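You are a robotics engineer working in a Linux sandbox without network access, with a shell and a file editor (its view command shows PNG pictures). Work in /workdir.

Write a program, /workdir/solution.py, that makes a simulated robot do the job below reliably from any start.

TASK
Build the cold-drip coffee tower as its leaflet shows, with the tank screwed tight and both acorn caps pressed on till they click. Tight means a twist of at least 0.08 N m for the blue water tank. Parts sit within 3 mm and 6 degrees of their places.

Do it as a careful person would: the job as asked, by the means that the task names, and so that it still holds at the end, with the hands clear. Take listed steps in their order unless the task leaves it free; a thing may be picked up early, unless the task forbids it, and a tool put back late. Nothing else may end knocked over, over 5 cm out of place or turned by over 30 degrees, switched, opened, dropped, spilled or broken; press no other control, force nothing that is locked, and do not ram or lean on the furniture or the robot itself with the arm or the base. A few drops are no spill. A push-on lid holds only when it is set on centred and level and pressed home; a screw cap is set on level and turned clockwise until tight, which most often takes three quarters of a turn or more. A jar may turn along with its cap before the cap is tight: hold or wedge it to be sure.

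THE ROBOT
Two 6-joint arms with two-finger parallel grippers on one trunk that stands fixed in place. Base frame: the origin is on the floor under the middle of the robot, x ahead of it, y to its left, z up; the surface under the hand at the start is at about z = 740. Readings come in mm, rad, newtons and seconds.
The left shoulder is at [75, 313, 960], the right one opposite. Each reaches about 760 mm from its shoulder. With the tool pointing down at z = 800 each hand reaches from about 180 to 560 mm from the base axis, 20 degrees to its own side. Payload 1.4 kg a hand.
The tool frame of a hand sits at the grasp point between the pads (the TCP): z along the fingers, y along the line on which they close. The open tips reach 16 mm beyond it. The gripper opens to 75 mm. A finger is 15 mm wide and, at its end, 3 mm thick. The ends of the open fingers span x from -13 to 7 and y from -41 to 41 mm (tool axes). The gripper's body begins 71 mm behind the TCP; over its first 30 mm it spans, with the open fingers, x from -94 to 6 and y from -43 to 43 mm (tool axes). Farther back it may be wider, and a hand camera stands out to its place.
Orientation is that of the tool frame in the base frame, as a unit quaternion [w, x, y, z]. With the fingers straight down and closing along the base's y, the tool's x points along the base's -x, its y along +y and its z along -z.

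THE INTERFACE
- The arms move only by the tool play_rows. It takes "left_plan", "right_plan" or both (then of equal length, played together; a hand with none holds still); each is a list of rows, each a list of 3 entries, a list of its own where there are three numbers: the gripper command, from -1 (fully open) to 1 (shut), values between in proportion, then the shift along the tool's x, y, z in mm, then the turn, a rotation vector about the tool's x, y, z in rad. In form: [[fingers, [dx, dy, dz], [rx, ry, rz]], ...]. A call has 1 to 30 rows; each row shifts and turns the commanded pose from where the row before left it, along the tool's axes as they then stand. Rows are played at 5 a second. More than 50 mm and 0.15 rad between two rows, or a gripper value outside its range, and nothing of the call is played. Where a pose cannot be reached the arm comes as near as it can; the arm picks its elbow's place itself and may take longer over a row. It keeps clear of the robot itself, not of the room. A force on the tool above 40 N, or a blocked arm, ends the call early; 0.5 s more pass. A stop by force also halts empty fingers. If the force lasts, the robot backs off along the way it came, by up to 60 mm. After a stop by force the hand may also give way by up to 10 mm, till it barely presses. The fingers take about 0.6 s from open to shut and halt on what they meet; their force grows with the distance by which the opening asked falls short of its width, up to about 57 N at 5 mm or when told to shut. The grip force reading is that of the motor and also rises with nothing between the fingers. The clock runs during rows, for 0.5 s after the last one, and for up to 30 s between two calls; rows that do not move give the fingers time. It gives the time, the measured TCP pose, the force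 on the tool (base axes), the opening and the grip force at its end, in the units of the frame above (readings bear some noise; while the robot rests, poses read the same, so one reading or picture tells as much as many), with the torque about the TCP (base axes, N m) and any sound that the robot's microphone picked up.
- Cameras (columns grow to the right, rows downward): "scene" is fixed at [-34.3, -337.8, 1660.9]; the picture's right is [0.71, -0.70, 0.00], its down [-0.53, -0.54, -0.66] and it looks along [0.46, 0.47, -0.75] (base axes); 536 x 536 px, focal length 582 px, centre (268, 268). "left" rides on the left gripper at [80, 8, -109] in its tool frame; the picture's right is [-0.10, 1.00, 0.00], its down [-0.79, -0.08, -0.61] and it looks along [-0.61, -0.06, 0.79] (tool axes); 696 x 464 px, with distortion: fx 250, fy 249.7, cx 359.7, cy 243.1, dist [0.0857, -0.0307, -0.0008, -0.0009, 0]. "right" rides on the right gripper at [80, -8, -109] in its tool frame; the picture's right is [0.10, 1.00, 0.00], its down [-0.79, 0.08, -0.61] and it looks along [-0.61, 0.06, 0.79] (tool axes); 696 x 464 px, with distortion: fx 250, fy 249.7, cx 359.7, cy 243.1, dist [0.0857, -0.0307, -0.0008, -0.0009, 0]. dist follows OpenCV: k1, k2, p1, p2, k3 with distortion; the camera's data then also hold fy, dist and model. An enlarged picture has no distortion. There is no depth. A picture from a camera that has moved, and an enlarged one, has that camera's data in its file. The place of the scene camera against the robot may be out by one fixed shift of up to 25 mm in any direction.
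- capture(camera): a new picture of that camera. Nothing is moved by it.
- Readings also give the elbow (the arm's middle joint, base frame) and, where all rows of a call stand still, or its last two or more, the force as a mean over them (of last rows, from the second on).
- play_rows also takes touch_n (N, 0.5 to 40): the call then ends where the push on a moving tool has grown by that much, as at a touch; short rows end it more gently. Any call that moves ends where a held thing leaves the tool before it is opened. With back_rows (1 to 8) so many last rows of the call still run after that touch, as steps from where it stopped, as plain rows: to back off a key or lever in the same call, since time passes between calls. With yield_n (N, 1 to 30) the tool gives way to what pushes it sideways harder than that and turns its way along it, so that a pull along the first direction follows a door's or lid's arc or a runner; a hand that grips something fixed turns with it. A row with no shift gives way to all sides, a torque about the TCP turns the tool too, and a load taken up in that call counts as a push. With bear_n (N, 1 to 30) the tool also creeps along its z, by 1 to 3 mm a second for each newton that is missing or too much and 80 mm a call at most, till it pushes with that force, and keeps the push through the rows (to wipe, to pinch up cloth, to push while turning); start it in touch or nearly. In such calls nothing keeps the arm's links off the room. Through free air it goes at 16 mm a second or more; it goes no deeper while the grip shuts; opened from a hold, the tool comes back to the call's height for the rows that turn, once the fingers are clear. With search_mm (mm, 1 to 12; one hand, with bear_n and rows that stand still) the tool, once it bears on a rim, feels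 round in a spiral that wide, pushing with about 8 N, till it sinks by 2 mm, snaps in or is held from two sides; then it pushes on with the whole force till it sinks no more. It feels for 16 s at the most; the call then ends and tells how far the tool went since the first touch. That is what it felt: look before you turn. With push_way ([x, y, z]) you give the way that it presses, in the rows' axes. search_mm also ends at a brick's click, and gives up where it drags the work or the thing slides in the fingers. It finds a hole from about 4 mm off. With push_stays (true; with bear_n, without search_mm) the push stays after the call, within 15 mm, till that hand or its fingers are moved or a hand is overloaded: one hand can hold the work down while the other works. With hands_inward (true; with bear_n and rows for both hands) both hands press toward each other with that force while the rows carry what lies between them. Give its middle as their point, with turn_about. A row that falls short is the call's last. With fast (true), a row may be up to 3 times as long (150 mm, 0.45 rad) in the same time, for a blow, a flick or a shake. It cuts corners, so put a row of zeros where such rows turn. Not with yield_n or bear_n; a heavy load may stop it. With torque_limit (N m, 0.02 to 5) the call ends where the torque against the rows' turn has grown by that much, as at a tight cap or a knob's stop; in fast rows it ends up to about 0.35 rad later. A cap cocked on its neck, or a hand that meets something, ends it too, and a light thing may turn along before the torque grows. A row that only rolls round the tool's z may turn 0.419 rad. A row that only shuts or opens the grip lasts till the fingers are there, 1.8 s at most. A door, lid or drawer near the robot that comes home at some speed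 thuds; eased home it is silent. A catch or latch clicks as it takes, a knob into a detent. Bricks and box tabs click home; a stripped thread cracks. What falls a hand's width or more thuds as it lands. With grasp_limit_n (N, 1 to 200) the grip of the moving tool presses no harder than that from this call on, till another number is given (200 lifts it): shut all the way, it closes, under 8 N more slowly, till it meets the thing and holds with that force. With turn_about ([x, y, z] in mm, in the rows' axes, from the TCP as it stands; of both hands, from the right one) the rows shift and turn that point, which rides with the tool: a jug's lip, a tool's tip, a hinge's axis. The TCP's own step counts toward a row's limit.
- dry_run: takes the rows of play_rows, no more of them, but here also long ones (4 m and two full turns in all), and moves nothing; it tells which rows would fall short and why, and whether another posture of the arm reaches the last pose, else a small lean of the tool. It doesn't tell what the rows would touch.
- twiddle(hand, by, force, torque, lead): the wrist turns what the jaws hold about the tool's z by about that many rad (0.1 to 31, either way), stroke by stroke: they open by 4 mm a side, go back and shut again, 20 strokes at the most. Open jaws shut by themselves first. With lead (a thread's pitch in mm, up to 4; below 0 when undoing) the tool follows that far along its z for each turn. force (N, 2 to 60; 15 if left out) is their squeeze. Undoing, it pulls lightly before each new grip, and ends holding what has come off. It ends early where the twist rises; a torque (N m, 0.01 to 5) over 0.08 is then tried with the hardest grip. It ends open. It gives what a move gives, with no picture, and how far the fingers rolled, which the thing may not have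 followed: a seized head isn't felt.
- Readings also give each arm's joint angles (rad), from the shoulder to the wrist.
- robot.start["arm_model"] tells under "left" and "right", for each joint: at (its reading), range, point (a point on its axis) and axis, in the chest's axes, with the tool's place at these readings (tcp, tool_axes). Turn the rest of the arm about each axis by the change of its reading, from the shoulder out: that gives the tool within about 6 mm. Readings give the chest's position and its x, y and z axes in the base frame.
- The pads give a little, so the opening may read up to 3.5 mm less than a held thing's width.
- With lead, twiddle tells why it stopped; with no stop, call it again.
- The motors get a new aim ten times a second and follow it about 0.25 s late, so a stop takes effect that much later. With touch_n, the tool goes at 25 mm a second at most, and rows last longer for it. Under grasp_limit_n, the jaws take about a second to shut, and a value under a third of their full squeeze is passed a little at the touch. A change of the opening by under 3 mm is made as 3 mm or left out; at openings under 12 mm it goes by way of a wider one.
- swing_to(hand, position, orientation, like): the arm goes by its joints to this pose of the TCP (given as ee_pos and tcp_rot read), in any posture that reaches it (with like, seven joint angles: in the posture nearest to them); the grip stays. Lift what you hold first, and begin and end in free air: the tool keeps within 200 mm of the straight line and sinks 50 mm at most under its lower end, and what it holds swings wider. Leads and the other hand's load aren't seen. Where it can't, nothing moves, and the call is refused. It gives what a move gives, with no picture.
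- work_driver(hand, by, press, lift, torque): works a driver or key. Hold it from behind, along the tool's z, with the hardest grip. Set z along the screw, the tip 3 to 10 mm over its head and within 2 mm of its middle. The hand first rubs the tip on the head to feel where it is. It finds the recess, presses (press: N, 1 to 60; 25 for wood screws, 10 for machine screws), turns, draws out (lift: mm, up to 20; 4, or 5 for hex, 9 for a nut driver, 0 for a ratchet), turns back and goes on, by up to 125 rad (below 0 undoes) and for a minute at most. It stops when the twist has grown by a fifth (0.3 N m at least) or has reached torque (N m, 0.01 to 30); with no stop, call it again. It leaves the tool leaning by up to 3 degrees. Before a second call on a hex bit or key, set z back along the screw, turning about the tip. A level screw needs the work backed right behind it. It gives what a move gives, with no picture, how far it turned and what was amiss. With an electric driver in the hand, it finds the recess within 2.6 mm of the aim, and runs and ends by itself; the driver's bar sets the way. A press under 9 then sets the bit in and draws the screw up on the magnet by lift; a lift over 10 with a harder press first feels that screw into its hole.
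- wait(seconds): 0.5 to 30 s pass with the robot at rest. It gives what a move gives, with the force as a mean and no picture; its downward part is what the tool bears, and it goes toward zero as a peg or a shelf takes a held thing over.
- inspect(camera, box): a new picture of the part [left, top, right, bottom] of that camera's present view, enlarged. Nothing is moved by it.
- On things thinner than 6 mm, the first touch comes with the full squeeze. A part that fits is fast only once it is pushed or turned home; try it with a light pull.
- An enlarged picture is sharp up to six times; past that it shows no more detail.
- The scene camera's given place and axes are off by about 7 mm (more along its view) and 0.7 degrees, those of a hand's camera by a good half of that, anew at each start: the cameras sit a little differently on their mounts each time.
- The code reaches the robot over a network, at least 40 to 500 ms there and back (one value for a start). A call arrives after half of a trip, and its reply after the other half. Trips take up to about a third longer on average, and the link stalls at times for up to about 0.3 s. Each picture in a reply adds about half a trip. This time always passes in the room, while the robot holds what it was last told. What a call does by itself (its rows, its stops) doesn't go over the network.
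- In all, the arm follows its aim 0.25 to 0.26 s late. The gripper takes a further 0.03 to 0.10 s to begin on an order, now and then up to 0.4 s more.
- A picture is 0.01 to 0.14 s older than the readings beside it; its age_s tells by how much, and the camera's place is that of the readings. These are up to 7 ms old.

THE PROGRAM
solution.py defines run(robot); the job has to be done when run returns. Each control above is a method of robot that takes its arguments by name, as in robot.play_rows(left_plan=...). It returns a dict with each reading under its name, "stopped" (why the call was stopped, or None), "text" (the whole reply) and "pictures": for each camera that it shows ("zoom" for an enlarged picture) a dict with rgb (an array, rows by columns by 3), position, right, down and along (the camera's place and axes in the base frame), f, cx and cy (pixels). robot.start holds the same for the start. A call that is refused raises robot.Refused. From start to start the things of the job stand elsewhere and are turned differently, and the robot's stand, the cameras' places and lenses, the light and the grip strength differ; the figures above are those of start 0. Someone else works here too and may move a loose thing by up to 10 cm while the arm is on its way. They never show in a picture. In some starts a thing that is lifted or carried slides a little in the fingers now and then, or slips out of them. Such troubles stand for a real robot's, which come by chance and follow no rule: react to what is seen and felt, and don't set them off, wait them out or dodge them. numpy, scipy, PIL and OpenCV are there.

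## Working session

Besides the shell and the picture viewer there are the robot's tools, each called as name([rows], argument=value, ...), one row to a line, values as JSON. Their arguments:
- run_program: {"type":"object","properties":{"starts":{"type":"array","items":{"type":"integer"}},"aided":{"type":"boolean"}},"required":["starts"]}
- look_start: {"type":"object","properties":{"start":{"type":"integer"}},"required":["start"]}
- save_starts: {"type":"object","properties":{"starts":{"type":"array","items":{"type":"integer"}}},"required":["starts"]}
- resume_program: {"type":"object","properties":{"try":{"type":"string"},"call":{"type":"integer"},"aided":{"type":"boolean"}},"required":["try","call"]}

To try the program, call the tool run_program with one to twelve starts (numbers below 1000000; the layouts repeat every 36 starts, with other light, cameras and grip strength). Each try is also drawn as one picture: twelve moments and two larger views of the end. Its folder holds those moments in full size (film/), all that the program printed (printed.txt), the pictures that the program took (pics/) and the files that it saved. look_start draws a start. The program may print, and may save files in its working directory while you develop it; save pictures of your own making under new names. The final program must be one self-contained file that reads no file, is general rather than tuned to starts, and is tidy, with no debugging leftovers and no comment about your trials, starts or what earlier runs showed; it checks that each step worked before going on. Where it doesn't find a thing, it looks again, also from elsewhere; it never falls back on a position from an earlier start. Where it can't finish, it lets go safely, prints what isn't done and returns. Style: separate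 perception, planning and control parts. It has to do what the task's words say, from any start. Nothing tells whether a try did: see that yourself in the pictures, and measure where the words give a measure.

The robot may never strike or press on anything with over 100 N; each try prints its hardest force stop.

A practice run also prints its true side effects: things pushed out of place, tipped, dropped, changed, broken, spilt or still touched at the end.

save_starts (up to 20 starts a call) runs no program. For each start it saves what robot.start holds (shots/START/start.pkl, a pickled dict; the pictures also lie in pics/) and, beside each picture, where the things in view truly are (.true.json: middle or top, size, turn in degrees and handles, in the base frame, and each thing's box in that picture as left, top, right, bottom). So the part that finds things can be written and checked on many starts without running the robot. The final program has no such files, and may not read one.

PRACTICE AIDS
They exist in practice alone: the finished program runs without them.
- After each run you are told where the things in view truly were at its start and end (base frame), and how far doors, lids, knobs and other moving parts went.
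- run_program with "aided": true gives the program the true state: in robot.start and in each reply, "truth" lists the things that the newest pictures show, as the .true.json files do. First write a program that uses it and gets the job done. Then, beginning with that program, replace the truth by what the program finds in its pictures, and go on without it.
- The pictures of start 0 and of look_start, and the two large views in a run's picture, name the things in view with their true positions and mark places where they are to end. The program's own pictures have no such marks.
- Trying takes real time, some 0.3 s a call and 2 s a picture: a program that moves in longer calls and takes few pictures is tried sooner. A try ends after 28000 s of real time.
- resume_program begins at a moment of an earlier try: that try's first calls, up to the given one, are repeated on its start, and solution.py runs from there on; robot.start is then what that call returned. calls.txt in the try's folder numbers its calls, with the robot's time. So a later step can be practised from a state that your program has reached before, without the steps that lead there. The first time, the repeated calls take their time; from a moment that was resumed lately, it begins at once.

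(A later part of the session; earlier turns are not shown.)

```bash
cd /workdir && ls runs | tail -20; ls runs/016_start3 | head; awk '/STEP \(.acorn cap., 1/,0' runs/016_start3/out.txt | cut -c1-260 | head -150
```

```text
014_start8
014_start9
015_start10
015_start4
016_start0
016_start11
016_start13
016_start14
016_start17
016_start18
016_start3
016_start4
016_start6
016_start7
017_start13
018_start13
019_start13
020_start13
021_start13
022_start13
L
calls.txt
film
film.png
log.pkl
out.txt
pics
printed.txt
solution.py
STEP ('acorn cap', 1)
  look 111 c696 t904 cpu0.0 acorn c sup 0.88 moved [ 0.6 -1.2 -0.3  0.   0.   0. ] hand 0.8
   steer 4 True [ 0.3 -0.7 -0.6] rot [-0.  -0.1 -0. ]
   shut left 15.6 tilt 40 head -48 hand moved [-0.5  0.4  0.3 -0.1 -0.1 -0.1]
  look 112 c703 t913 cpu0.0 acorn c sup 0.78 moved [-0.1  0.  -0.4  1.1  0.8 -0.1] hand 0.0
  look 113 c707 t923 cpu0.3 acorn c sup 0.70 moved [-0.3 -1.1  0.9 -0.4 -0.4  0.1] tower 0 0 0 0 0 0 0 0 0 70 62 92 off seat [ 0.  -1.9 37.4] tilt 0.8 hand 1.1 1.1
   lower 3 True 1.0,-1.2,5.2 0.6,-0.8,3.5 0.1,-0.1,2.1 0.3,0.5,-3.6 rot [ 0.2  1.  -0.1]
  look 114 c713 t929 cpu0.3 acorn c sup 0.76 moved [ 0.   0.3 -0.2 -0.  -1.1  0. ] tower 0 0 0 0 0 0 0 0 0 65 63 93 off seat [ 0.2  0.5 12.1] tilt 0.2 hand 0.9 1.3
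   lower 5 True 0.2,0.5,8.1 0.1,0.1,6.1 0.0,0.5,4.2 0.6,0.4,4.3 0.3,0.0,1.9 0.1,-0.5,-2.6 rot [ 0.1  0.7 -0. ]
  look 115 c720 t935 cpu0.3 acorn c sup 0.75 moved [ 0.   0.4 -0.1  0.1  0.1 -0. ] tower 0 0 0 0 0 0 0 0 0 0 61 91 off seat [-0.3  0.   1.5] tilt 0.8 hand 0.9 1.3
   lower 8 False -0.3,0.0,2.0 0.2,-0.3,1.7 3.4,0.1,1.9 3.1,0.5,1.9 3.6,0.0,1.5 3.4,-0.3,1.7 3.0,-0.1,1.6 1.7,0.3,1.7 -0.1,0.7,2.0 rot [ 0.2  0.4 -0. ]
  look 116 c730 t944 cpu0.3 acorn c sup 0.76 moved [ 0.1 -0.4 -0.2 -0.1  0.1 -0. ] tower 0 0 0 0 0 0 0 0 0 0 61 91 off seat [-0.2  0.1  1.4] tilt 0.6 hand 0.9 1.3
   TEXT 736 None ['heard: snap']
   press True 18 N snap -1.2,0.4,-1.4 -2.1,-0.0,-2.2 -3.1,-0.2,-3.1 -3.3,-0.3,-4.1 -4.1,-0.6,-5.6
   shut left 16.5 tilt 39 head 2 hand moved [-0.1  0.2 -0.1 -0.   0.  -0.1]
  look 117 c742 t963 cpu0.3 acorn c sup 0.83 moved [-0.5 -0.2 -0.3  0.   0.2  0.1] tower 0 0 0 0 0 0 0 0 0 0 68 93 off seat [-0.1 -0.1 -0. ] tilt 0.2 hand 1.0 1.5
CHECKPOINT 13 call 742 t 963.1 cpu 87 rss 229 08:09
STEP ('acorn cap', -1)
  look 118 c745 t974 cpu0.0 acorn c sup 0.89 moved [ 0.6 -0.7 -0.3  0.   0.   0. ] hand 1.0
   steer 15 False [-0.3  0.2  1. ] rot [ 0.1 -0.  -0. ]
   shut left 15.9 tilt 30 head -48 hand moved [ 0.1 -0.1  0.1  0.   0.1 -0. ]
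  look 119 c763 t994 cpu0.0 acorn c sup 0.82 moved [ 0.2 -0.1 -0.4  0.8  0.5 -0.1] hand 0.0
  look 120 c767 t1002 cpu0.4 acorn c sup 0.81 moved [-1.1 -1.   1.  -0.3 -0.5 -0.1] tower 0 0 0 0 0 0 0 0 87 55 66 86 61 off seat [-4.  -2.1 35.1] tilt 0.6 hand 0.9 0.9
   lower 2 True -0.4,-1.7,5.3 0.4,0.5,1.5 0.4,0.6,-1.2 rot [0.  0.  0.1]
  look 121 c772 t1007 cpu0.6 acorn c sup 0.81 moved [-0.5  0.4  0.1 -0.   0.4  0.1] tower 0 0 0 0 0 40 0 72 80 50 66 83 63 off seat [-0.   0.3 15.1] tilt 0.4 hand 1.2 1.1
   lower 5 True -0.0,0.3,11.1 -0.5,0.5,6.1 -0.4,0.4,6.1 0.8,0.3,6.4 0.8,0.2,1.5 0.5,0.6,-0.2 rot [0.6 1.6 0.2]
  look 122 c779 t1014 cpu0.4 acorn c sup 0.83 moved [ 0.2  0.5 -0.  -0.  -0.2  0.1] tower 0 0 0 0 0 51 0 81 77 52 76 85 62 off seat [0.3 0.4 3.7] tilt 1.5 hand 0.6 1.1
   lower 9 False 0.3,0.4,4.2 -0.5,0.6,2.6 2.3,0.1,1.8 4.0,-1.3,1.8 3.9,-1.3,2.1 3.4,-1.4,1.9 2.2,-0.2,2.1 1.1,-1.0,1.4 2.5,-1.2,1.4 1.0,-1.3,1.8 rot [0.1 1.  0.1]
  look 123 c790 t1024 cpu0.5 acorn c sup 0.79 moved [ 0.2  1.   0.1 -0.   0.3  0.2] tower 0 0 0 0 0 45 13 73 84 52 80 82 50 off seat [0.1 0.1 1.3] tilt 1.3 hand 1.0 1.1
   shut left 16.5 tilt 29 head -11 hand moved [ 0.9  0.9 -0.4  0.1  0.3 -0.1]
  look 124 c795 t1030 cpu0.4 acorn c sup 0.87 moved [-1.   0.4  1.1 -0.3  0.  -0.3] tower 0 0 0 0 0 59 24 64 79 48 77 86 68 off seat [ 0.1 -0.   0.3] tilt 0.3 hand 1.0 0.8
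   shut left 0.0 tilt 29 head -11 hand moved [-0.9 -0.2 -3.1 -0.1 -0.  -0.2]
   lower 6 False -0.9,-0.3,16.8 -1.0,-0.5,16.4 0.1,-0.0,16.6 -0.2,-0.2,15.4 -0.8,-0.3,14.5 0.4,0.7,13.9 0.8,0.2,16.6 rot [-0.1 -0.4 -0.1]
   press False 33 N  -6.0,1.5,-7.9 -8.0,2.2,-14.0 -6.5,1.2,-16.2 -15.6,2.6,-32.0 -13.0,1.5,-32.0 -11.2,2.1,-32.9 -6.0,-0.1,-33.0 -1.4,-3.1,-33.9 -1.4,-3.6,-34.9 -3.5,-2.7,-37.3
  look 125 c820 t1068 cpu0.4 acorn c sup 0.86 moved [ 0.2  0.4  0.9 -0.3  0.   0.4] tower 0 0 0 0 0 38 22 74 87 50 76 84 66 off seat [ 0.2 -0.1  0.3] tilt 0.3 hand 1.4 0.9
CHECKPOINT 14 call 820 t 1067.6 cpu 91 rss 229 08:14
STEP ('valve', 0)
  look 126 c823 t1076 cpu0.0 valve sup 0.93 moved [-0.1 -0.9 -0.1  0.   0.   0. ] hand 0.6
   steer 1 True [ 0.9 -0.6 -0.3] rot [-0.  -0.4  0.1]
   shut left 27.3 tilt 35 head -46 hand moved [-1.7  0.6  0.5  0.  -0.2 -0.1]
  look 127 c827 t1083 cpu0.0 valve sup 0.87 moved [-0.5 -0.1 -0.5  0.2  0.1 -0.1] hand 0.0
  look 128 c831 t1092 cpu0.7 valve sup 0.80 moved [-0.7  0.1  0.1  0.   0.2 -0.1] tower 0 0 0 0 0 52 0 62 78 77 58 86 83 80 off seat [-6.4 -0.8 54. ] tilt 0.7 hand 0.6 1.2
   lower 8 True -3.5,-0.6,10.6 -2.0,-0.7,11.2 -1.3,0.7,10.2 -1.3,1.0,8.4 -0.0,0.7,6.7 1.9,-0.6,5.2 1.3,0.2,2.8 1.1,-0.3,1.0 -0.2,0.5,-2.7 rot [0.2 1.3 0.4]
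  look 129 c842 t1104 cpu0.6 valve sup 0.83 moved [ 0.4  0.3  0.2  0.1 -0.2  0. ] tower 0 0 0 0 0 50 0 66 80 79 54 88 80 81 off seat [-0.2  0.9 26.6] tilt 1.2 hand 0.7 1.3
   lower 6 True -0.2,0.9,9.6 -0.5,1.1,4.8 0.1,0.4,4.1 0.9,0.9,4.3 0.9,0.7,4.1 0.5,0.0,2.7 -0.3,0.7,-1.7 rot [0.4 2.1 0.2]
  look 130 c850 t1111 cpu0.5 valve sup 0.83 moved [-0.   0.6 -0.6  0.1 -0.  -0. ] tower 0 0 0 0 0 50 0 66 85 82 62 90 80 85 off seat [-0.7  0.4 14.8] tilt 2.2 hand 0.6 1.2
   lower 9 True -0.7,0.4,15.3 -1.2,-0.3,11.6 -1.0,-0.1,11.8 -0.3,-0.4,11.2 -0.5,0.2,8.6 -0.8,0.3,2.9 -0.6,0.3,2.3 1.0,-1.3,1.6 5.0,-1.6,0.8 5.1,-1.3,0.4 rot [0.3 2.  0.2]
  look 131 c861 t1121 cpu0.7 valve sup 0.80 moved [ 0.2 -0.2  0.7 -0.  -0.3  0.1] tower 0 0 0 0 0 33 0 70 86 86 64 88 79 80 off seat [-0.4 -0.   0.3] tilt 1.7 hand 0.7 1.1
   shut left 27.6 tilt 33 head 3 hand moved [ 0.   0.  -0.1 -0.   0.1 -0. ]
  look 132 c866 t1128 cpu0.5 valve sup 0.86 moved [-1.5  0.4 -0.4  0.1 -0.   0. ] tower 0 0 0 0 0 50 0 73 81 83 68 91 84 87 off seat [ 0.3 -0.   0.2] tilt 0.1 hand 1.3 1.3
CHECKPOINT 15 call 866 t 1127.6 cpu 95 rss 229 08:16
STEP ('tank', 0)
  look 133 c869 t1137 cpu0.1 tank sup 0.69 moved [ 0.2 -0.8 -0.   0.   0.   0. ] hand 0.6
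   steer 2 True [0.9 0.5 0.1] rot [-0.2 -0.2  0.2]
   shut left 55.2 tilt 40 head -36 hand moved [-2.1  0.2  0.3  0.1 -0.2  0. ]
  look 134 c874 t1146 cpu0.1 tank sup 0.52 moved [ 0.6 -1.2  0.2  0.   0.  -0.1] hand 0.0
  look 135 c878 t1154 cpu0.6 tank sup 0.44 moved [-0.7  0.2  0.7  0.2 -0.1 -0.1] tower 0 0 0 0 0 0 0 0 0 0 0 89 78 81 79 off seat [-2.5  3.3 37.9] tilt 0.6 hand 0.6 1.5
   lower 2 True -0.9,0.5,6.0 -1.0,0.3,2.8 0.7,0.1,0.4 rot [ 0.2  0.4 -0. ]
  look 136 c883 t1159 cpu0.6 tank sup 0.48 moved [-0.6  1.8 -0.1 -0.   0.4  0.3] tower 0 0 0 0 0 0 0 0 0 17 0 92 69 58 73 off seat [-0.   2.5 17. ] tilt 0.8 hand 1.0 1.7
   lower 1 True -0.0,2.5,4.0 -0.1,1.4,-0.1 rot [0.2 1.3 0.1]
  look 137 c886 t1162 cpu0.7 tank sup 0.48 moved [ 0.5  0.7  0.1  0.1 -0.2  0. ] tower 0 0 0 0 0 0 0 0 0 47 0 88 67 82 65 off seat [ 0.4  1.4 13. ] tilt 1.1 hand 1.2 1.4
   lower 15 False 0.4,1.4,8.0 1.0,0.7,6.5 0.9,0.6,4.8 0.9,0.6,4.8 -0.6,-0.9,3.0 0.3,-1.1,0.8 0.3,-1.0,1.1 0.5,-1.0,0.8 3.4,-0.1,1.1 2.9,-1.2,0.9 2.6,-1.1,0.9 2.5,-1.4,0.8 2.5,-0.8,0.9 1.7,-0.3,0.9 1.0,0.8,0.6 -0.2,0.1,1.4 rot [0.3 1.  0. ]
  look 138 c903 t1178 cpu0.7 tank sup 0.50 moved [ 0.5 -0.3 -0.5 -0.1 -0.5 -0.1] tower 0 0 0 0 0 0 0 0 0 38 0 86 68 85 64 off seat [ 0.4 -0.1  6.1] tilt 0.4 hand 1.1 1.4
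   lower 5 False 0.4,-0.1,6.6 -0.8,0.2,6.1 -1.0,0.9,6.2 -0.7,0.5,6.0 -0.6,-0.2,5.9 -0.6,0.1,6.3 rot [0.1 0.4 0. ]
  look 139 c910 t1184 cpu0.6 tank sup 0.49 moved [-0.1 -0.4  0.6  0.  -0.1 -0.1] tower 0 0 0 0 0 0 0 0 0 37 0 84 69 56 64 off seat [ 0.4 -0.   6. ] tilt 0.4 hand 0.9 1.4
   swing 50.0 -45.0
   turn [ 0.7 -0.7 -2.8] [ 2.6 20.5 14.6 49.9 -7.1 -6. ]
   turn [ 0.6  0.  -2.7] [ 0.9 29.1 -0.9 63.  -8.8 -4.9]
   turn [ 1.1  0.1 -3. ] [ 1.3 17.7 22.4 41.6 -5.5  1.2]
   turn [ 2.  -0.1 -3.3] [ 1.4 21.3 18.6 42.2 -6.   0.3]
  look 140 c917 t1194 cpu0.6 tank sup 0.54 moved [ 0.6  0.   0.2 -0.  -0.2 -0.1] tower 0 0 0 0 0 0 0 0 0 0 70 90 54 91 73 off seat [ 0.1 -0.2  6. ] tilt 0.2 hand 1.2 1.2
   base turned 0.09403871131398829
   steer 2 True [ 0.7 -0.   0.5] rot [-0.1 -0.1  0. ]
   shut left 55.5 tilt 40 head 40 hand moved [ 1.6  0.2  1.4 -0.3  0.3 -0. ]
   turn [-1.5 -0.4  2.5] [  1.1   8.2  38.    4.4 -23.3  -1. ]
   turn [-1.9  0.   2.3] [  0.8  17.8  19.5  22.8 -25.2  -4.5]
   turn [-2.6  1.3  2.5] [ -0.4  12.7  25.6  24.1 -24.9  -8.6]
   turn [-2.6  0.8  2.8] [  1.2  14.2  20.2  33.6 -19.4  -4.3]
   turn [0.6 0.3 3. ] [ -0.8  25.2   2.9  41.2 -23.9  -4.4]
   turn [ 0.3 -0.4  3. ] [  4.4  27.4  -2.4  44.1 -12.1   0.5]
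   turn [ 0.2 -0.3  2.8] [  3.6  31.6  -9.4  47.8 -15.1  -1.4]
  look 141 c933 t1221 cpu0.7 tank sup 0.50 moved [-0.4 -0.1  5.8 -0.2  0.1  0.1] tower 0 0 0 0 0 0 0 0 0 0 76 87 57 90 76 off seat [-0.   0.1  5.5] tilt 0.4 hand 1.1 1.2
   base turned -0.04012531729701595
   steer 2 True [ 0.3  0.3 -1.4] rot [0.1 0.1 0.1]
   shut left 55.2 tilt 40 head 40 hand moved [ 0.1 -0.3 -0.3  0.1  0.  -0. ]
   turn [0.6 0.  2. ] [  1.1   4.6  18.6  13.4 -20.7  -5.7]
   turn [ 0.4 -0.7  2.6] [  1.6   5.6  15.   16.4 -21.8  -2.3]
   turn [ 0.2 -0.   2.7] [  2.1   1.3  23.    9.8 -19.4  -2.6]
   turn [0.1 0.1 2.9] [  2.    6.4  12.7  19.2 -19.9  -4.6]
   turn [1.8 0.3 2.7] [  1.1  13.9   2.5  21.4 -18.2   0.8]
   turn [2.  0.6 2.7] [  0.2  19.2  -6.2  24.8 -19.   -2. ]
   turn [1.4 0.3 2.5] [  1.2  23.9 -14.7  28.4 -16.9  -3.4]
  look 142 c949 t1248 cpu0.7 tank sup 0.50 moved [-0.3 -0.3 -0.7  0.2  0.  -0.1] tower 0 0 0 0 0 0 0 0 0 0 71 86 58 89 70 off seat [-0.  -0.1  5.2] tilt 0.2 hand 0.9 1.1
   base turned -0.7532064348702665
   steer 3 True [-0.3  0.2 -0.1] rot [-0.   0.1  0. ]
   shut left 54.6 tilt 40 head 40 hand moved [-2.   0.7 -3.5  0.2 -0.3 -0.1]
   turn [ 1.  -1.2 -2.7] [  1.8  12.4   3.6  19.7 -26.8  -3.4]
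   turn [ 0.7 -0.4 -3. ] [  1.9   6.5  16.6   8.9 -25.3  -2.8]
   turn [ 0.7  0.1 -2.8] [  0.7   6.2  17.5   7.1 -27.5  -5.5]
   turn [ 0.3 -0.5 -2.7] [  4.6   7.1  15.5   8.9 -18.3   0.5]
   turn [ 1.3  1.  -2.2] [  1.   14.3   2.3  17.1 -22.   -3.3]
   turn [ 1.5  0.6 -2.4] [  1.9  21.6  -9.7  24.2 -19.3  -4.6]
   turn [ 1.5  0.2 -2.8] [  3.3  20.8  -7.   19.  -16.6  -5.4]
  look 143 c966 t1275 cpu0.6 tank sup 0.49 moved [-0.2  0.1 -6.  -0.2  0.2  0.2] tower 0 0 0 0 0 0 0 0 0 0 69 85 55 88 73 off seat [ 0.2 -0.3  4.8] tilt 0.5 hand 0.8 1.1
   base turned -0.7283490417213371
   steer 1 True [0.1 0.2 1.2] rot [-0.1 -0.1  0.2]
   shut left 54.9 tilt 40 head 40 hand moved [ 1.9 -0.   2.9 -0.1  0.1  0. ]
   turn [-0.7 -0.5  3.2] [  1.7   0.4  21.   14.2 -25.6  -3.7]
   turn [-0.3  0.1  3.4] [  3.2   2.4  17.6  17.1 -19.9  -3.1]
   turn [-0.2  0.3  3.9] [  3.8   7.5   6.2  27.7 -17.6  -2.8]
   turn [-0.   0.3  3.6] [  3.1   7.2   8.2  25.8 -17.5  -0.1]
   turn [1.6 2.  3.5] [ -2.4  14.3  -2.   30.1 -23.5  -6.7]
   turn [1.8 0.7 3.5] [  1.9  17.8  -8.4  30.7 -13.1  -1.4]
   turn [2.6 1.3 3. ] [  0.2  22.  -13.4  28.4 -14.   -6.8]
  look 144 c981 t1301 cpu0.6 tank sup 0.50 moved [-0.6  0.8  5.4  0.3 -0.2 -0.2] tower 0 0 0 0 0 0 0 0 0 0 77 88 60 90 76 off seat [-0.  -0.1  4.4] tilt 0.5 hand 1.0 1.1
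   base turned -1.3286157552263609
   steer 1 True [0.1 0.5 0.3] rot [-0.2 -0.4  0. ]
   shut left 55.5 tilt 40 head 40 hand moved [-0.2 -0.3  0.2 -0.   0.   0. ]
   turn [-2.3 -0.5  0.8] [  1.8  10.3  29.4  17.2 -29.6  -7.1]
   turn [-2.8  0.3  1. ] [  3.2  14.9  18.3  32.8 -23.5  -0.6]
   turn [-2.7  1.3  1.1] [  4.    9.9  25.7  31.1 -16.3   1.5]
   turn [-2.1  1.7  1.4] [  1.8  12.7  17.7  41.2 -18.1  -1.9]
   turn [0.5 1.5 1.3] [  2.5  15.9  14.3  38.9 -13.1  -4. ]
   turn [1.4 1.8 1.2] [  1.6  23.8   0.8  46.7 -10.1  -2.8]
   turn [2.2 1.5 0.8] [ 1.4 25.1  0.4 40.  -6.1  3.9]
  look 145 c996 t1325 cpu0.8 tank sup 0.45 moved [ 0.2  0.8 -2.9  0.5  0.2  0. ] tower 0 0 0 0 0 0 0 0 0 0 70 87 52 88 70 off seat [-0.  -0.1  4.2] tilt 0.3 hand 0.8 1.2
   base turned -0.6718530354451017
   steer 2 True [ 0.5  0.8 -0.5] rot [-0.1 -0.   0.3]
   shut left 55.5 tilt 40 head 40 hand moved [-1.   0.1 -0.8  0.1  0.   0.2]
   turn [-0.3  0.   0.1] [  3.4   5.6  20.8  15.2 -19.3  -6. ]
   turn [-0.4  0.2  0.5] [  3.9   4.7  20.5  16.4 -18.   -7.1]
   turn [-0.2  0.9  0.4] [  3.5   2.6  24.5  13.9 -14.1  -3.5]
   turn [-0.2  1.   0.5] [  3.6   4.4  20.4  18.3 -13.   -7.4]
   turn [1.8 0.6 0.5] [  3.1  17.7  -1.8  30.5 -11.5  -3.6]
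   turn [1.5 1.5 0.6] [ 2.2 15.6  1.2 25.8 -8.1 -3.1]
   turn [2.  1.1 0.5] [  0.6  20.   -5.5  25.9 -11.3  -6.6]
  look 146 c1012 t1352 cpu0.6 tank sup 0.52 moved [ 0.  -0.9 -0.1 -0.2 -0.4 -0.1] tower 0 0 0 0 0 0 0 0 0 0 73 88 58 59 71 off seat [-0.1  0.2  3.4] tilt 0.1 hand 0.6 1.0
   base turned -0.5431799525231439
   steer 1 True [1.1 0.2 0.1] rot [-0.2 -0.2 -0. ]
   shut left 55.2 tilt 40 head 40 hand moved [ 0.1  0.9  0.2 -0.3  0.  -0. ]
   turn [-1.2 -0.4  0.9] [  1.8   5.2  29.6  11.4 -26.1  -5.5]
   turn [-1.7 -0.   1.3] [  3.2   4.6  28.3  15.4 -23.4  -6.6]
   turn [-1.3  0.5  1.4] [  3.3   7.7  21.8  23.2 -18.9   0.1]
   turn [-1.3  1.2  1.5] [  3.9   9.2  17.4  29.7 -13.1   1.3]
   turn [0.9 1.  1.2] [  2.4  22.4  -3.3  41.8 -14.7  -0.3]
   turn [0.9 2.  1.2] [ 1.3 17.5  5.2 33.5 -9.3  2.2]
   turn [1.5 1.3 1.2] [ 3.8 18.5  2.3 31.4 -2.6  2.3]
  look 147 c1027 t1377 cpu0.6 tank sup 0.46 moved [-0.9  0.5  0.6 -0.3  0.3  0.2] tower 0 0 0 0 0 0 0 0 0 0 67 87 55 57 72 off seat [ 0.2 -0.1  3. ] tilt 0.6 hand 0.7 1.1
   base turned -1.2102649056540926
   steer 1 True [-0.9  0.5  0.7] rot [-0.2  0.2 -0.1]
```

```bash
cd /workdir && awk '/STEP \(.acorn cap., 1/,0' runs/016_start3/out.txt | cut -c1-260 | tail -n +151 | head -40; cat runs/016_start3/printed.txt | head -20
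```

```text
   shut left 54.6 tilt 40 head 40 hand moved [-0.4 -1.  -0.3 -0.1 -0.3 -0.3]
   turn [-1.2  0.  -0.2] [  0.1  13.6  21.8  18.6 -26.3  -2.9]
   turn [-1.6  0.5 -0.4] [  1.   13.   22.7  20.9 -23.   -2.2]
   turn [-1.4  1.  -0. ] [  1.6  15.8  15.8  29.  -17.8  -0.8]
   turn [-0.7  1.4  0.2] [  0.4  20.6   6.   37.9 -17.   -2.1]
   turn [0.2 1.3 0.2] [ 4.1 27.4 -7.1 47.8 -4.9 -1.3]
   turn [0.4 1.6 0.4] [  0.2  25.9  -4.4  44.3 -10.   -1.5]
   turn [0.5 1.5 0. ] [ 1.3 19.7  7.2 35.3 -5.2 -6.2]
  look 148 c1042 t1402 cpu0.6 tank sup 0.49 moved [ 0.2 -0.5 -1.7 -0.2 -0.1 -0.1] tower 0 0 0 0 0 0 0 0 0 0 71 85 58 89 75 off seat [ 0.1 -0.3  2.7] tilt 0.7 hand 0.7 1.1
   base turned -0.7564261406173033
   steer 1 True [0.2 0.3 1.2] rot [-0.1 -0.1  0.1]
   shut left 55.5 tilt 40 head 40 hand moved [ 2.1 -0.2  2.9 -0.1  0.1  0. ]
   shut left 55.5 tilt 40 head 40 hand moved [ 0.1 -0.2 -0.1 -0.   0.  -0. ]
  look 149 c1053 t1420 cpu0.7 tank sup 0.44 moved [-0.3 -0.3  1.4 -0.3  0.6  0.3] tower 0 0 0 0 0 0 0 0 0 62 0 82 53 84 74 off seat [0.6 0.5 1.7] tilt 0.6 hand 1.1 1.0
CHECKPOINT 16 call 1053 t 1420.4 cpu 108 rss 229 08:34
STEP ('lid', 0)
  look 150 c1056 t1430 cpu0.1 lid sup 0.88 moved [-0.6 -0.9 -0.1  0.   0.   0. ] hand 0.5
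   steer 3 True [-0.  -1.1  0.3] rot [ 0.1 -0.1  0.1]
   shut left 12.9 tilt 41 head -60 hand moved [-3.   0.2  0.5 -0.1 -0.7  0.1]
  look 151 c1062 t1440 cpu0.1 lid sup 0.89 moved [-0.7  0.1 -0.7  0.1  0.1 -0.2] hand 0.0
  look 152 c1066 t1449 cpu0.4 lid sup 0.83 moved [ 0.2  0.4  0.8  0.2 -0.1 -0.1] tower 0 0 0 0 0 0 0 0 0 0 0 62 67 0 19 71 off seat [-1.1  0.2 35.6] tilt 0.7 hand 0.9 1.3
   lower 4 True 0.0,-0.1,3.6 -0.2,-0.6,2.7 0.2,-0.5,2.7 0.4,-0.0,1.8 -0.8,0.8,-3.9 rot [ 0.1  0.9 -0.1]
  look 153 c1073 t1456 cpu1.4 lid sup 0.81 moved [-0.5 -0.5 -0.5 -0.1  0.  -0. ] tower 0 0 0 0 0 0 0 0 0 0 0 64 67 0 32 69 off seat [-0.7  0.5  8.5] tilt 0.9 hand 1.0 1.2
   lower 6 True -0.7,0.5,7.5 0.4,0.1,7.9 -0.7,0.4,7.4 -0.2,-0.1,7.3 0.0,0.6,4.0 0.0,0.2,3.9 0.6,-0.1,-0.9 rot [0.2 1.7 0.1]
  look 154 c1081 t1464 cpu1.6 lid sup 0.85 moved [ 0.5  0.1  0.3 -0.1 -0.5  0. ] tower 0 0 0 0 0 0 0 0 0 0 0 70 64 0 67 62 off seat [ 0.   0.5 -0.1] tilt 1.2 hand 0.9 1.3
   shut left 13.2 tilt 39 head -11 hand moved [-0.1 -0.  -0.2  0.  -0.   0. ]
  look 155 c1086 t1471 cpu0.4 lid sup 0.84 moved [0.1 0.1 2.3 0.1 0.2 0.2] tower 0 0 0 0 0 0 0 0 0 0 0 66 67 0 68 40 off seat [0.8 0.4 1.7] tilt 0.2 hand 0.4 1.1
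CHECKPOINT 17 call 1086 t 1471.2 cpu 113 rss 229 08:35
```

```bash
cd /workdir && for s in 0 4 17; do echo == $s; grep -n -E "press|TEXT|FAIL|CHECKPOINT" runs/016_start$s/out.txt | cut -c1-220 | head -40; done
```

```text
== 0
1:CHECKPOINT survey call 61 t 62.0 cpu 34 rss 227 07:42
14:CHECKPOINT 0 call 89 t 128.6 cpu 35 rss 229 07:43
29:CHECKPOINT 1 call 132 t 181.1 cpu 37 rss 229 07:45
42:CHECKPOINT 2 call 166 t 225.3 cpu 39 rss 229 07:46
59:CHECKPOINT 3 call 206 t 273.4 cpu 41 rss 229 07:47
76:CHECKPOINT 4 call 245 t 320.6 cpu 44 rss 229 07:48
93:CHECKPOINT 5 call 292 t 380.1 cpu 47 rss 229 07:50
106:CHECKPOINT 6 call 320 t 420.1 cpu 49 rss 229 07:51
123:CHECKPOINT 7 call 364 t 472.5 cpu 53 rss 229 07:52
140:CHECKPOINT 8 call 429 t 544.5 cpu 57 rss 229 07:54
155:CHECKPOINT 9 call 472 t 598.1 cpu 60 rss 229 07:56
172:CHECKPOINT 10 call 516 t 653.8 cpu 65 rss 229 07:57
189:CHECKPOINT 11 call 563 t 711.5 cpu 69 rss 229 07:59
206:CHECKPOINT 12 call 606 t 765.9 cpu 73 rss 229 08:01
221:   TEXT 659 None ['heard: snap']
222:   press True 15 N snap -0.0,-0.3,-1.2 -1.6,-0.4,-1.9 -1.7,-0.7,-2.7 -2.0,-0.7,-3.5
225:CHECKPOINT 13 call 665 t 839.1 cpu 77 rss 229 08:04
247:   press False 33 N  -4.5,1.9,-3.4 -4.4,1.7,-4.7 -5.7,3.0,-7.9 -4.9,1.7,-9.2 -2.6,2.2,-10.0 -1.2,3.2,-11.8 -0.2,3.8,-12.7 -0.7,3.6,-15.8 -0.5,3.5,-18.0 -1.7,3.2,-22.3
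249:CHECKPOINT 14 call 754 t 950.5 cpu 82 rss 229 08:09
264:CHECKPOINT 15 call 801 t 1008.1 cpu 89 rss 229 08:11
315:FAIL Setback("the tank doesn't go in") [('run', 1961), ('accomplish', 1858), ('build', 1834), ('insert', 1716)]
316:CHECKPOINT end call 987 t 1220.4 cpu 136 rss 229 08:29
== 4
1:CHECKPOINT survey call 61 t 57.6 cpu 33 rss 221 07:43
14:CHECKPOINT 0 call 91 t 124.0 cpu 35 rss 221 07:44
31:CHECKPOINT 1 call 129 t 165.5 cpu 37 rss 221 07:45
46:CHECKPOINT 2 call 172 t 212.5 cpu 39 rss 221 07:47
63:CHECKPOINT 3 call 227 t 271.0 cpu 41 rss 221 07:48
78:CHECKPOINT 4 call 263 t 315.6 cpu 44 rss 221 07:49
95:CHECKPOINT 5 call 314 t 377.1 cpu 47 rss 221 07:51
110:CHECKPOINT 6 call 350 t 421.8 cpu 50 rss 221 07:52
127:CHECKPOINT 7 call 405 t 479.0 cpu 54 rss 221 07:54
142:CHECKPOINT 8 call 458 t 536.8 cpu 58 rss 221 07:55
157:CHECKPOINT 9 call 491 t 578.9 cpu 62 rss 221 07:57
214:CHECKPOINT 10 call 693 t 768.5 cpu 82 rss 221 08:03
229:CHECKPOINT 11 call 732 t 815.3 cpu 85 rss 221 08:04
251:CHECKPOINT 12 call 796 t 898.2 cpu 92 rss 221 08:07
266:   TEXT 844 None ['heard: snap']
267:   press True 15 N snap -3.0,0.6,-1.0 -2.4,0.6,-1.8 -2.7,0.8,-2.5 -2.3,0.6,-3.5
270:CHECKPOINT 13 call 850 t 962.6 cpu 96 rss 221 08:10
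287:   press False 33 N  -6.0,-0.2,-4.7 -14.7,1.9,-20.0 -13.8,2.6,-22.1 -10.7,2.8,-23.0 -8.0,2.5,-23.7 -2.9,2.8,-24.4 -1.2,1.8,-25.2 -0.9,2.4,-26.7 -1.3,2.2,-29.2 -1.7,2.2,-33.1
289:CHECKPOINT 14 call 918 t 1046.8 cpu 100 rss 221 08:14
304:CHECKPOINT 15 call 960 t 1095.5 cpu 104 rss 221 08:16
359:FAIL Setback("the tank doesn't go in") [('run', 1961), ('accomplish', 1858), ('build', 1834), ('insert', 1716)]
360:CHECKPOINT end call 1181 t 1303.7 cpu 140 rss 221 08:31
== 17
1:CHECKPOINT survey call 61 t 78.5 cpu 34 rss 221 07:43
14:CHECKPOINT 0 call 101 t 169.7 cpu 35 rss 221 07:45
29:CHECKPOINT 1 call 131 t 220.2 cpu 37 rss 221 07:46
46:CHECKPOINT 2 call 168 t 280.4 cpu 39 rss 221 07:47
68:CHECKPOINT 3 call 246 t 379.7 cpu 42 rss 221 07:50
85:CHECKPOINT 4 call 286 t 435.6 cpu 45 rss 221 07:51
110:CHECKPOINT 5 call 369 t 540.6 cpu 50 rss 221 07:54
125:CHECKPOINT 6 call 402 t 592.1 cpu 53 rss 221 07:55
140:CHECKPOINT 7 call 444 t 658.1 cpu 57 rss 221 07:57
176:CHECKPOINT 8 call 617 t 875.1 cpu 73 rss 221 08:02
191:CHECKPOINT 9 call 659 t 940.5 cpu 76 rss 221 08:05
206:CHECKPOINT 10 call 706 t 1009.2 cpu 81 rss 221 08:07
223:CHECKPOINT 11 call 745 t 1071.6 cpu 86 rss 221 08:09
250:CHECKPOINT 12 call 826 t 1191.5 cpu 93 rss 221 08:12
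265:   TEXT 867 None ['heard: snap']
266:   press True 15 N snap -2.2,-0.0,-1.0 -2.5,-0.2,-1.7 -3.0,0.2,-2.4 -2.5,0.5,-3.1
269:CHECKPOINT 13 call 873 t 1262.5 cpu 96 rss 221 08:15
293:   press False 33 N  -7.2,0.7,-8.6 -10.7,3.1,-15.2 -13.8,4.2,-28.6 -13.1,3.5,-29.6 -10.6,3.0,-30.2 -4.2,3.1,-30.5 -0.8,2.0,-31.0 -0.6,1.9,-32.4 -1.0,2.1,-34.9 -0.6,1.5,-36.2
295:CHECKPOINT 14 call 976 t 1408.6 cpu 103 rss 221 08:21
321:CHECKPOINT 15 call 1062 t 1531.5 cpu 120 rss 221 08:25
372:FAIL Setback("the tank doesn't go in") [('run', 1961), ('accomplish', 1858), ('build', 1834), ('insert', 1716)]
373:CHECKPOINT end call 1246 t 1772.6 cpu 152 rss 221 08:38
```

```bash
cd /workdir && sed -n 158,200p runs/016_start4/out.txt | cut -c1-250; echo; sed -n 141,176p runs/016_start17/out.txt | cut -c1-250
```

```text
STEP ('socket post', 1)
  look 74 c494 t587 cpu0.0 socket  sup 0.79 moved [ 2.   0.2 -0.2  0.   0.   0. ] hand 0.8
   steer 2 True [ 0.   0.5 -0.8] rot [ 0.1 -0.1  0.1]
   shut right 16.6 tilt 65 head 24 hand moved [ 0.3 -0.1 -0.   0.2  0.   0. ]
  look 75 c499 t594 cpu0.1 socket  sup 0.76 moved [-0.2 -0.3 -0.6  0.3 -0.2 -0.1] hand 0.0
  look 76 c503 t600 cpu0.5 socket  sup 0.73 moved [ 1.1 -1.3 -0.1 -0.3  0.5 -0.2] tower 0 0 58 65 55 82 72 65 72 off seat [  34.5 -128.6   16.1] tilt 2.3 hand 0.8 1.2
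   lower 0 True -2.5,-1.5,-4.4 rot [-0.7  0.8  0. ]
  look 77 c506 t602 cpu0.6 socket  sup 0.73 moved [ 0.1 -0.5 -0.1 -0.1 -0.  -0. ] tower 0 0 61 23 48 83 69 65 70 off seat [  30.8 -124.8   16.4] tilt 1.1 hand 1.1 1.8
   lower 8 False -2.3,-1.5,8.1 -2.4,-1.3,7.7 1.0,1.1,11.4 0.4,1.1,10.2 0.1,0.7,9.1 -0.1,0.5,8.3 -1.0,-0.6,6.6 -0.9,-0.6,6.4 -1.2,-0.7,7.7 rot [-0.6  0.6 -0.1]
  look 78 c516 t610 cpu0.6 socket  sup 0.71 moved [ 0.2  0.3  0.5  0.1 -0.1  0. ] tower 0 0 59 16 47 83 69 65 73 off seat [  32.1 -123.9   16.5] tilt 0.7 hand 1.0 1.9
  look 79 c519 t613 cpu0.5 socket  sup 0.73 moved [ 0.2  0.1  0.5  0.1  0.1 -0. ] tower 0 0 64 21 55 82 67 63 71 off seat [  30.  -125.1   26.2] tilt 1.6 hand 1.0 1.9
   lower 4 False -1.0,-2.2,0.8 -1.1,-1.3,1.1 -0.4,-0.4,1.9 0.6,0.8,3.5 0.4,1.1,3.7 rot [ 0.1 -0.1  0.1]
  look 80 c526 t619 cpu0.5 socket  sup 0.75 moved [ 0.1 -0.6 -0.7 -0.1 -0.  -0. ] tower 0 0 61 24 56 81 66 64 70 off seat [  34.  -122.2   24. ] tilt 0.1 hand 1.1 1.8
   lower 6 False 0.4,0.7,15.1 1.1,0.8,15.6 0.7,0.6,15.3 0.9,0.7,13.7 -0.3,-0.1,12.9 0.2,-0.4,12.6 -1.5,-1.5,11.1 rot [-0.5  0.4 -0. ]
  look 81 c534 t625 cpu0.7 socket  sup 0.74 moved [-0.5  0.5 -0.1 -0.   0.   0.1] tower 0 0 59 17 53 81 69 65 71 off seat [  31.6 -124.1   19.9] tilt 0.7 hand 0.8 1.8
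  look 82 c537 t627 cpu0.5 socket  sup 0.74 moved [ 0.3 -0.2  0.1  0.   0.  -0. ] tower 0 0 47 18 56 83 68 63 68 off seat [  30.3 -125.3   30.6] tilt 1.3 hand 0.9 1.8
   lower 6 False 0.2,-0.4,4.2 0.1,-0.7,3.0 1.1,-1.4,2.1 -0.8,-0.2,1.6 -0.1,0.2,2.0 0.1,1.0,1.8 -0.6,0.4,2.0 rot [-0.  -0.1  0. ]
  look 83 c546 t635 cpu0.5 socket  sup 0.76 moved [ 0.4 -0.5 -0.  -0.1 -0.  -0.1] tower 0 0 61 25 56 81 70 65 72 off seat [  32.8 -123.    22.9] tilt 0.1 hand 1.2 1.8
   lower 5 False -0.3,-0.0,14.0 -0.4,-0.2,13.7 0.2,-0.8,13.7 -0.2,-0.4,13.3 0.5,-0.2,13.9 -0.4,-1.5,13.3 rot [-0.3  0.1 -0.1]
  look 84 c553 t640 cpu0.5 socket  sup 0.75 moved [-0.6  0.7  0.1  0.   0.   0.1] tower 0 0 62 19 58 82 70 63 75 off seat [  32.3 -123.7   22.3] tilt 0.3 hand 0.8 1.7
  look 85 c556 t642 cpu0.6 socket  sup 0.74 moved [-0.1 -0.1 -0.4 -0.   0.1 -0. ] tower 0 0 0 27 53 81 67 62 68 off seat [  31.5 -124.4   32.6] tilt 0.8 hand 0.8 1.9
   lower 4 False -1.0,-0.9,2.9 0.3,-0.3,4.0 -0.4,0.4,3.7 0.2,0.4,4.6 -0.3,0.8,5.0 rot [ 0.1 -0.1 -0. ]
  look 86 c563 t648 cpu0.5 socket  sup 0.75 moved [ 0.4 -0.1  0.3  0.  -0.1 -0. ] tower 0 0 52 30 58 80 70 65 71 off seat [  33.4 -122.4   26.3] tilt 0.2 hand 0.9 1.7
   lower 7 False 0.2,0.6,17.4 1.5,-0.8,17.1 1.9,-0.3,17.2 0.8,0.5,16.8 -0.5,0.2,14.1 -0.4,0.3,13.5 -0.5,-0.2,11.7 -0.8,-0.7,12.0 rot [-0.1 -0.   0. ]
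  look 87 c572 t655 cpu0.7 socket  sup 0.76 moved [-0.1  0.1 -0.  -0.1 -0.   0. ] tower 0 0 59 60 50 83 70 62 73 off seat [  34.7 -123.5   20.7] tilt 0.2 hand 0.9 1.9
  look 88 c575 t658 cpu0.4 socket  sup 0.74 moved [-0.3  0.2 -0.3  0.   0.   0. ] tower 0 0 47 64 55 83 66 62 68 off seat [  34.1 -123.9   30.4] tilt 0.6 hand 0.9 1.8
   lower 4 True 0.1,-0.3,5.6 0.4,-0.5,5.0 -0.3,-0.4,2.7 0.1,0.8,3.4 -0.8,-0.6,-1.4 rot [-0.3  0.2  0.1]
  look 89 c582 t664 cpu0.6 socket  sup 0.76 moved [-0.2  0.7  1.1  0.  -0.1  0.1] tower 0 0 56 61 49 86 70 65 72 off seat [  35.4 -122.9   20.4] tilt 0.3 hand 1.0 2.0
   lower 2 True -1.1,-0.5,3.7 -0.7,-0.7,1.9 -1.3,-1.4,-3.8 rot [-0.7  0.5 -0. ]
  look 90 c586 t666 cpu0.6 socket  sup 0.72 moved [-0.5  0.6 -0.1  0.1 -0.1  0.1] tower 0 0 54 67 50 86 69 66 75 off seat [  34.9 -123.3   12.9] tilt 0.7 hand 0.8 1.9
   lower 10 True -1.2,-0.4,3.9 -1.2,-0.4,4.0 -1.2,-0.4,4.0 1.0,1.5,5.0 1.1,1.5,5.0 1.1,1.5,4.9 -0.1,0.7,3.1 0.0,0.6,1.7 0.6,-0.2,0.9 0.8,0.1,1.0 -0.3,-0.6,-3.2 rot [-0.4  0.5 -0. ]
  look 91 c598 t676 cpu0.5 socket  sup 0.73 moved [-0.3  0.2  0.1 -0.1  0.   0. ] tower 0 0 65 61 0 85 72 69 83 off seat [  35.6 -123.     6. ] tilt 0.8 hand 0.9 1.8
   lower 3 True -1.0,-0.5,6.5 -0.8,-0.7,2.4 -0.5,-0.1,1.4 0.1,0.6,0.3 rot [-0.6  0.7 -0. ]
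  look 92 c603 t680 cpu0.5 socket  sup 0.76 moved [ 0.   0.  -0.   0.  -0.1  0. ] tower 0 0 62 57 0 86 65 67 81 off seat [  36.5 -122.2   -0.1] tilt 0.8 hand 1.1 2.0
   shut right 17.4 tilt 64 head 46 hand moved [-0.2  0.1 -0.2 -0.1 -0.1  0. ]
  look 93 c608 t685 cpu0.5 socket  sup 0.71 moved [-0.5  0.  -0.2 -0.2 -0.  -0.1] tower 0 0 75 71 0 86 75 69 74 off seat [  36.5 -122.4   -0.2] tilt 0.2 hand 0.9 1.9
  look 94 c611 t694 cpu0.1 socket  sup 0.79 moved [-0.6 -0.7  0.   0.   0.   0. ] hand 0.8
   steer 11 True [-0.1  0.4  0.9] rot [0.  0.1 0.1]
   shut left 17.0 tilt 30 head -13 hand moved [ 0.1 -0.6 -0.4  0.   0.   0.1]
  look 95 c625 t708 cpu0.1 socket  sup 0.85 moved [-0.6  0.4 -0.1  0.7  0.7 -0.3] hand 0.0
  look 96 c629 t716 cpu0.6 socket  sup 0.70 moved [-0.1 -0.   1.  -0.1 -0.7  0. ] tower 42 41 68 27 58 85 66 64 76 off seat [-4.4  1.3 40.3] tilt 1.0 hand 0.6 1.4
   lower 4 True 0.5,-0.1,5.5 2.5,0.0,3.9 2.8,0.0,3.4 2.3,-0.2,1.3 2.0,-0.0,-1.1 rot [-0.   0.3 -0.1]
  look 97 c636 t722 cpu0.6 socket  sup 0.69 moved [-0.3  0.3 -0.  -0.  -0.   0.1] tower 45 41 69 25 56 88 71 66 80 off seat [ 2.3  0.2 20. ] tilt 0.2 hand 0.5 1.5

STEP ('filter', 0)
  look 68 c447 t668 cpu0.0 filter sup 0.81 moved [ 0.8 -0.4 -0.1  0.   0.   0. ] hand 0.5
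   steer 8 True [ 0.9  0.2 -0.1] rot [ 0.1 -0.3 -0.2]
   shut left 11.0 tilt 25 head -24 hand moved [ 1.6  0.3  0.2 -0.1  0.3 -0. ]
  look 69 c458 t684 cpu0.1 filter sup 0.87 moved [-0.4  0.3 -0.5  0.2  0.3 -0. ] hand 0.0
  look 70 c462 t692 cpu0.5 filter sup 0.74 moved [ 0.9  0.7  0.9  0.1 -1.8 -0.2] tower 47 40 59 76 69 87 73 72 off seat [-0.2 -0.7 85.2] tilt 2.3 hand 1.0 0.8
   lower 16 True 1.2,-0.7,40.0 0.9,-0.6,38.2 0.5,-0.5,36.1 -0.3,-0.3,33.3 -0.7,-0.0,30.0 0.2,-0.4,29.2 -0.0,0.5,27.5 0.8,0.2,24.8 -1.1,0.5,20.1 -1.8,0.7,16.4 -0.8,0.4,15.7 -0.5,0.3,12.4 2.4,-0.3,12.4 -0.2,0.1,7.0 0.0,0.3,5.5 0.4,0.4,4.3 -0.7,0.5,0.0 
  look 71 c481 t715 cpu0.5 filter sup 0.81 moved [ 0.2 -0.2 -0.1 -0.1 -0.1  0. ] tower 64 56 71 79 73 91 79 75 off seat [-0.5  0.2 29.7] tilt 2.8 hand 0.7 1.2
   lower 6 True -0.5,0.2,11.7 0.2,-0.4,11.0 -0.0,-0.0,8.9 0.4,-0.3,7.2 -0.7,-0.8,2.6 0.0,0.0,1.8 0.6,-0.2,0.3 rot [0.4 3.  0. ]
  look 72 c489 t724 cpu0.8 filter sup 0.79 moved [ 0.  -0.1  0.  -0.1  0.   0. ] tower 68 53 71 82 73 91 81 76 off seat [ 0.7 -0.  18.4] tilt 3.0 hand 0.8 1.2
   lower 10 True 0.7,-0.0,18.9 -0.9,0.2,12.2 -0.4,0.2,11.5 0.4,0.0,9.1 0.4,-0.4,7.7 0.1,0.1,3.3 0.8,-0.3,1.9 1.0,-0.3,1.3 1.5,-0.4,1.1 4.5,-0.7,0.8 4.6,-1.1,0.4 rot [ 0.5  2.9 -0.1]
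  look 73 c501 t737 cpu2.9 filter sup 0.43 moved [ 1.4  1.2 -1.1 -0.1 -0.1  0.2] tower 61 24 80 16 59 51 45 48 off seat [ 6.9 -1.1 -0.5] tilt 2.8 hand 1.9 2.2
  look 74 c504 t744 cpu0.5 filter sup 0.79 moved [-2.4 -0.3  1.   0.2  1.  -0. ] tower 45 54 61 72 66 86 79 71 off seat [ 5.2 -0.  79.2] tilt 3.6 hand 0.9 1.2
   lower 6 False 1.2,0.8,37.4 0.3,-0.4,34.5 0.2,-0.5,34.6 0.7,-0.4,33.8 -0.6,-0.4,34.1 -0.1,-0.2,34.3 -1.0,-0.2,37.5 rot [ 0.   0.4 -0.1]
  look 75 c513 t755 cpu0.8 filter sup 0.77 moved [ 0.6  0.7  0.   0.1 -0.1  0.1] tower 56 43 64 80 68 89 75 71 off seat [-0.5  1.1 67.4] tilt 0.3 hand 1.2 1.4
   lower 8 False -0.5,1.1,41.4 1.0,0.8,41.6 -0.2,0.7,36.4 0.8,0.5,34.6 -0.7,0.7,35.2 0.6,0.5,35.6 2.3,-0.3,35.1 1.4,-0.1,33.3 -1.2,-0.0,34.3 rot [ 0.1  0.6 -0.1]
  look 76 c523 t766 cpu0.6 filter sup 0.81 moved [-0.5  0.3 -0.1  0.1  0.1  0. ] tower 56 38 63 78 68 89 75 68 off seat [-1.   0.5 60.5] tilt 0.8 hand 1.2 1.2
   lower 9 False -1.0,0.5,42.5 0.5,0.0,43.8 0.4,0.6,40.3 0.4,0.2,38.9 0.1,0.1,37.2 0.1,0.1,36.6 0.1,0.8,34.4 -0.1,0.1,32.5 0.9,-0.3,31.9 -0.3,0.0,32.0 rot [0.4 1.1 0.2]
  look 77 c534 t778 cpu0.6 filter sup 0.76 moved [ 0.1  0.2 -0.1  0.   0.   0.1] tower 60 55 70 80 73 90 75 72 off seat [-0.5  0.1 49.7] tilt 1.2 hand 1.3 1.3
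  look 78 c537 t782 cpu0.6 filter sup 0.76 moved [-0.  -0.6  0.3  0.  -0.2 -0.1] tower 50 43 61 75 70 86 77 71 off seat [-0.4  0.2 78. ] tilt 0.8 hand 1.0 1.2
   lower 8 False 0.9,0.2,37.2 0.2,0.6,34.1 -0.1,-0.3,31.7 -0.9,-0.5,34.2 1.3,0.3,34.3 -0.0,0.1,30.2 -0.0,-0.3,30.2 1.3,-0.0,29.1 -0.4,0.9,29.4 rot [0.1 0.5 0. ]
  look 79 c548 t795 cpu0.6 filter sup 0.81 moved [-0.3 -0.8 -0.6  0.   0.1 -0.1] tower 56 46 66 78 72 91 75 70 off seat [-0.7 -0.3 58.7] tilt 0.6 hand 0.7 1.2
   lower 7 False -0.7,-0.3,40.7 -0.7,-0.5,40.5 0.0,-0.9,39.7 0.1,-0.5,38.7 0.1,-0.4,37.3 0.8,-1.1,37.1 -0.4,-0.2,34.8 -2.0,-0.2,36.3 rot [0.3 1.2 0. ]
  look 80 c557 t804 cpu0.7 filter sup 0.78 moved [-0.2 -0.   0.1 -0.1  0.1  0. ] tower 50 55 66 78 67 90 74 74 off seat [-2.3 -0.1 54.6] tilt 1.3 hand 0.7 1.2
  look 81 c560 t808 cpu0.8 filter sup 0.77 moved [ 0.6  0.2  0.8 -0.  -0.3 -0. ] tower 56 39 58 78 71 87 78 72 off seat [-2.7 -0.  80.1] tilt 0.9 hand 0.9 1.3
   lower 7 False 0.1,0.1,37.7 0.5,-0.1,36.3 0.4,-0.8,35.0 0.7,-0.2,33.9 -0.1,-0.8,33.2 0.2,0.2,32.0 0.2,-0.3,32.0 -0.6,-0.1,34.4 rot [-0.1  0.3 -0.1]
  look 82 c570 t820 cpu0.6 filter sup 0.79 moved [-0.2 -0.4 -0.7  0.1  0.  -0.1] tower 54 44 66 78 70 89 78 68 off seat [-0.9 -0.7 63.8] tilt 0.4 hand 0.6 1.2
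   lower 6 False -0.9,-0.7,37.8 0.8,-0.8,37.9 -0.2,-0.5,37.4 -0.7,-1.1,36.6 0.2,-0.3,36.8 0.8,-0.4,34.5 0.4,0.2,37.8 rot [0.2 0.2 0.2]
  look 83 c578 t829 cpu0.5 filter sup 0.79 moved [ 0.1 -0.2  0.1 -0.1 -0.1 -0. ] tower 48 45 66 78 71 89 76 69 off seat [ 0.5 -0.2 63.9] tilt 0.2 hand 0.6 1.2
   lower 22 True 0.5,-0.2,45.9 0.5,-0.5,45.8 -0.7,0.1,41.9 -0.4,-0.1,40.4 0.3,-0.3,39.6 0.6,0.3,37.0 0.8,-0.0,35.9 -0.0,0.5,33.2 0.5,0.0,32.0 0.6,0.1,30.1 0.3,-0.3,26.8 0.0,-0.1,24.6 0.4,-0.1,23.4 -1.4,0.4,17.6 -0.4,-0.1,17.3 -0.2,0.2,15.0 -0.2,0.4,1
  look 84 c602 t856 cpu0.8 filter sup 0.79 moved [ 0.1  0.3  0.2  0.  -0.   0. ] tower 64 54 70 83 69 92 85 77 off seat [-0.   0.7 17.1] tilt 2.8 hand 0.9 1.2
   lower 8 True -0.0,0.7,17.6 0.4,0.5,15.4 0.6,0.3,12.7 0.2,0.6,9.2 -0.8,-0.1,3.5 0.0,-0.0,3.4 0.6,-0.6,1.6 3.7,0.5,0.8 3.0,0.2,0.3 rot [0.5 2.7 0. ]
  look 85 c612 t868 cpu0.8 filter sup 0.71 moved [ 1.3 -0.   0.7 -0.2 -0.5  0.1] tower 65 51 81 24 69 90 82 74 off seat [ 0.6 -0.4  0.3] tilt 2.3 hand 1.6 1.7
   shut left 10.9 tilt 21 head -13 hand moved [-0.  -0.5 -0.1  0.  -0.   0.1]
  look 86 c617 t875 cpu0.8 filter sup 0.71 moved [ 0.5  0.2 -0.1  0.2  0.1  0.6] tower 62 59 77 83 73 92 83 80 off seat [ 0.7 -0.2  0. ] tilt 0.2 hand 1.0 1.5
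CHECKPOINT 8 call 617 t 875.1 cpu 73 rss 221 08:02
```

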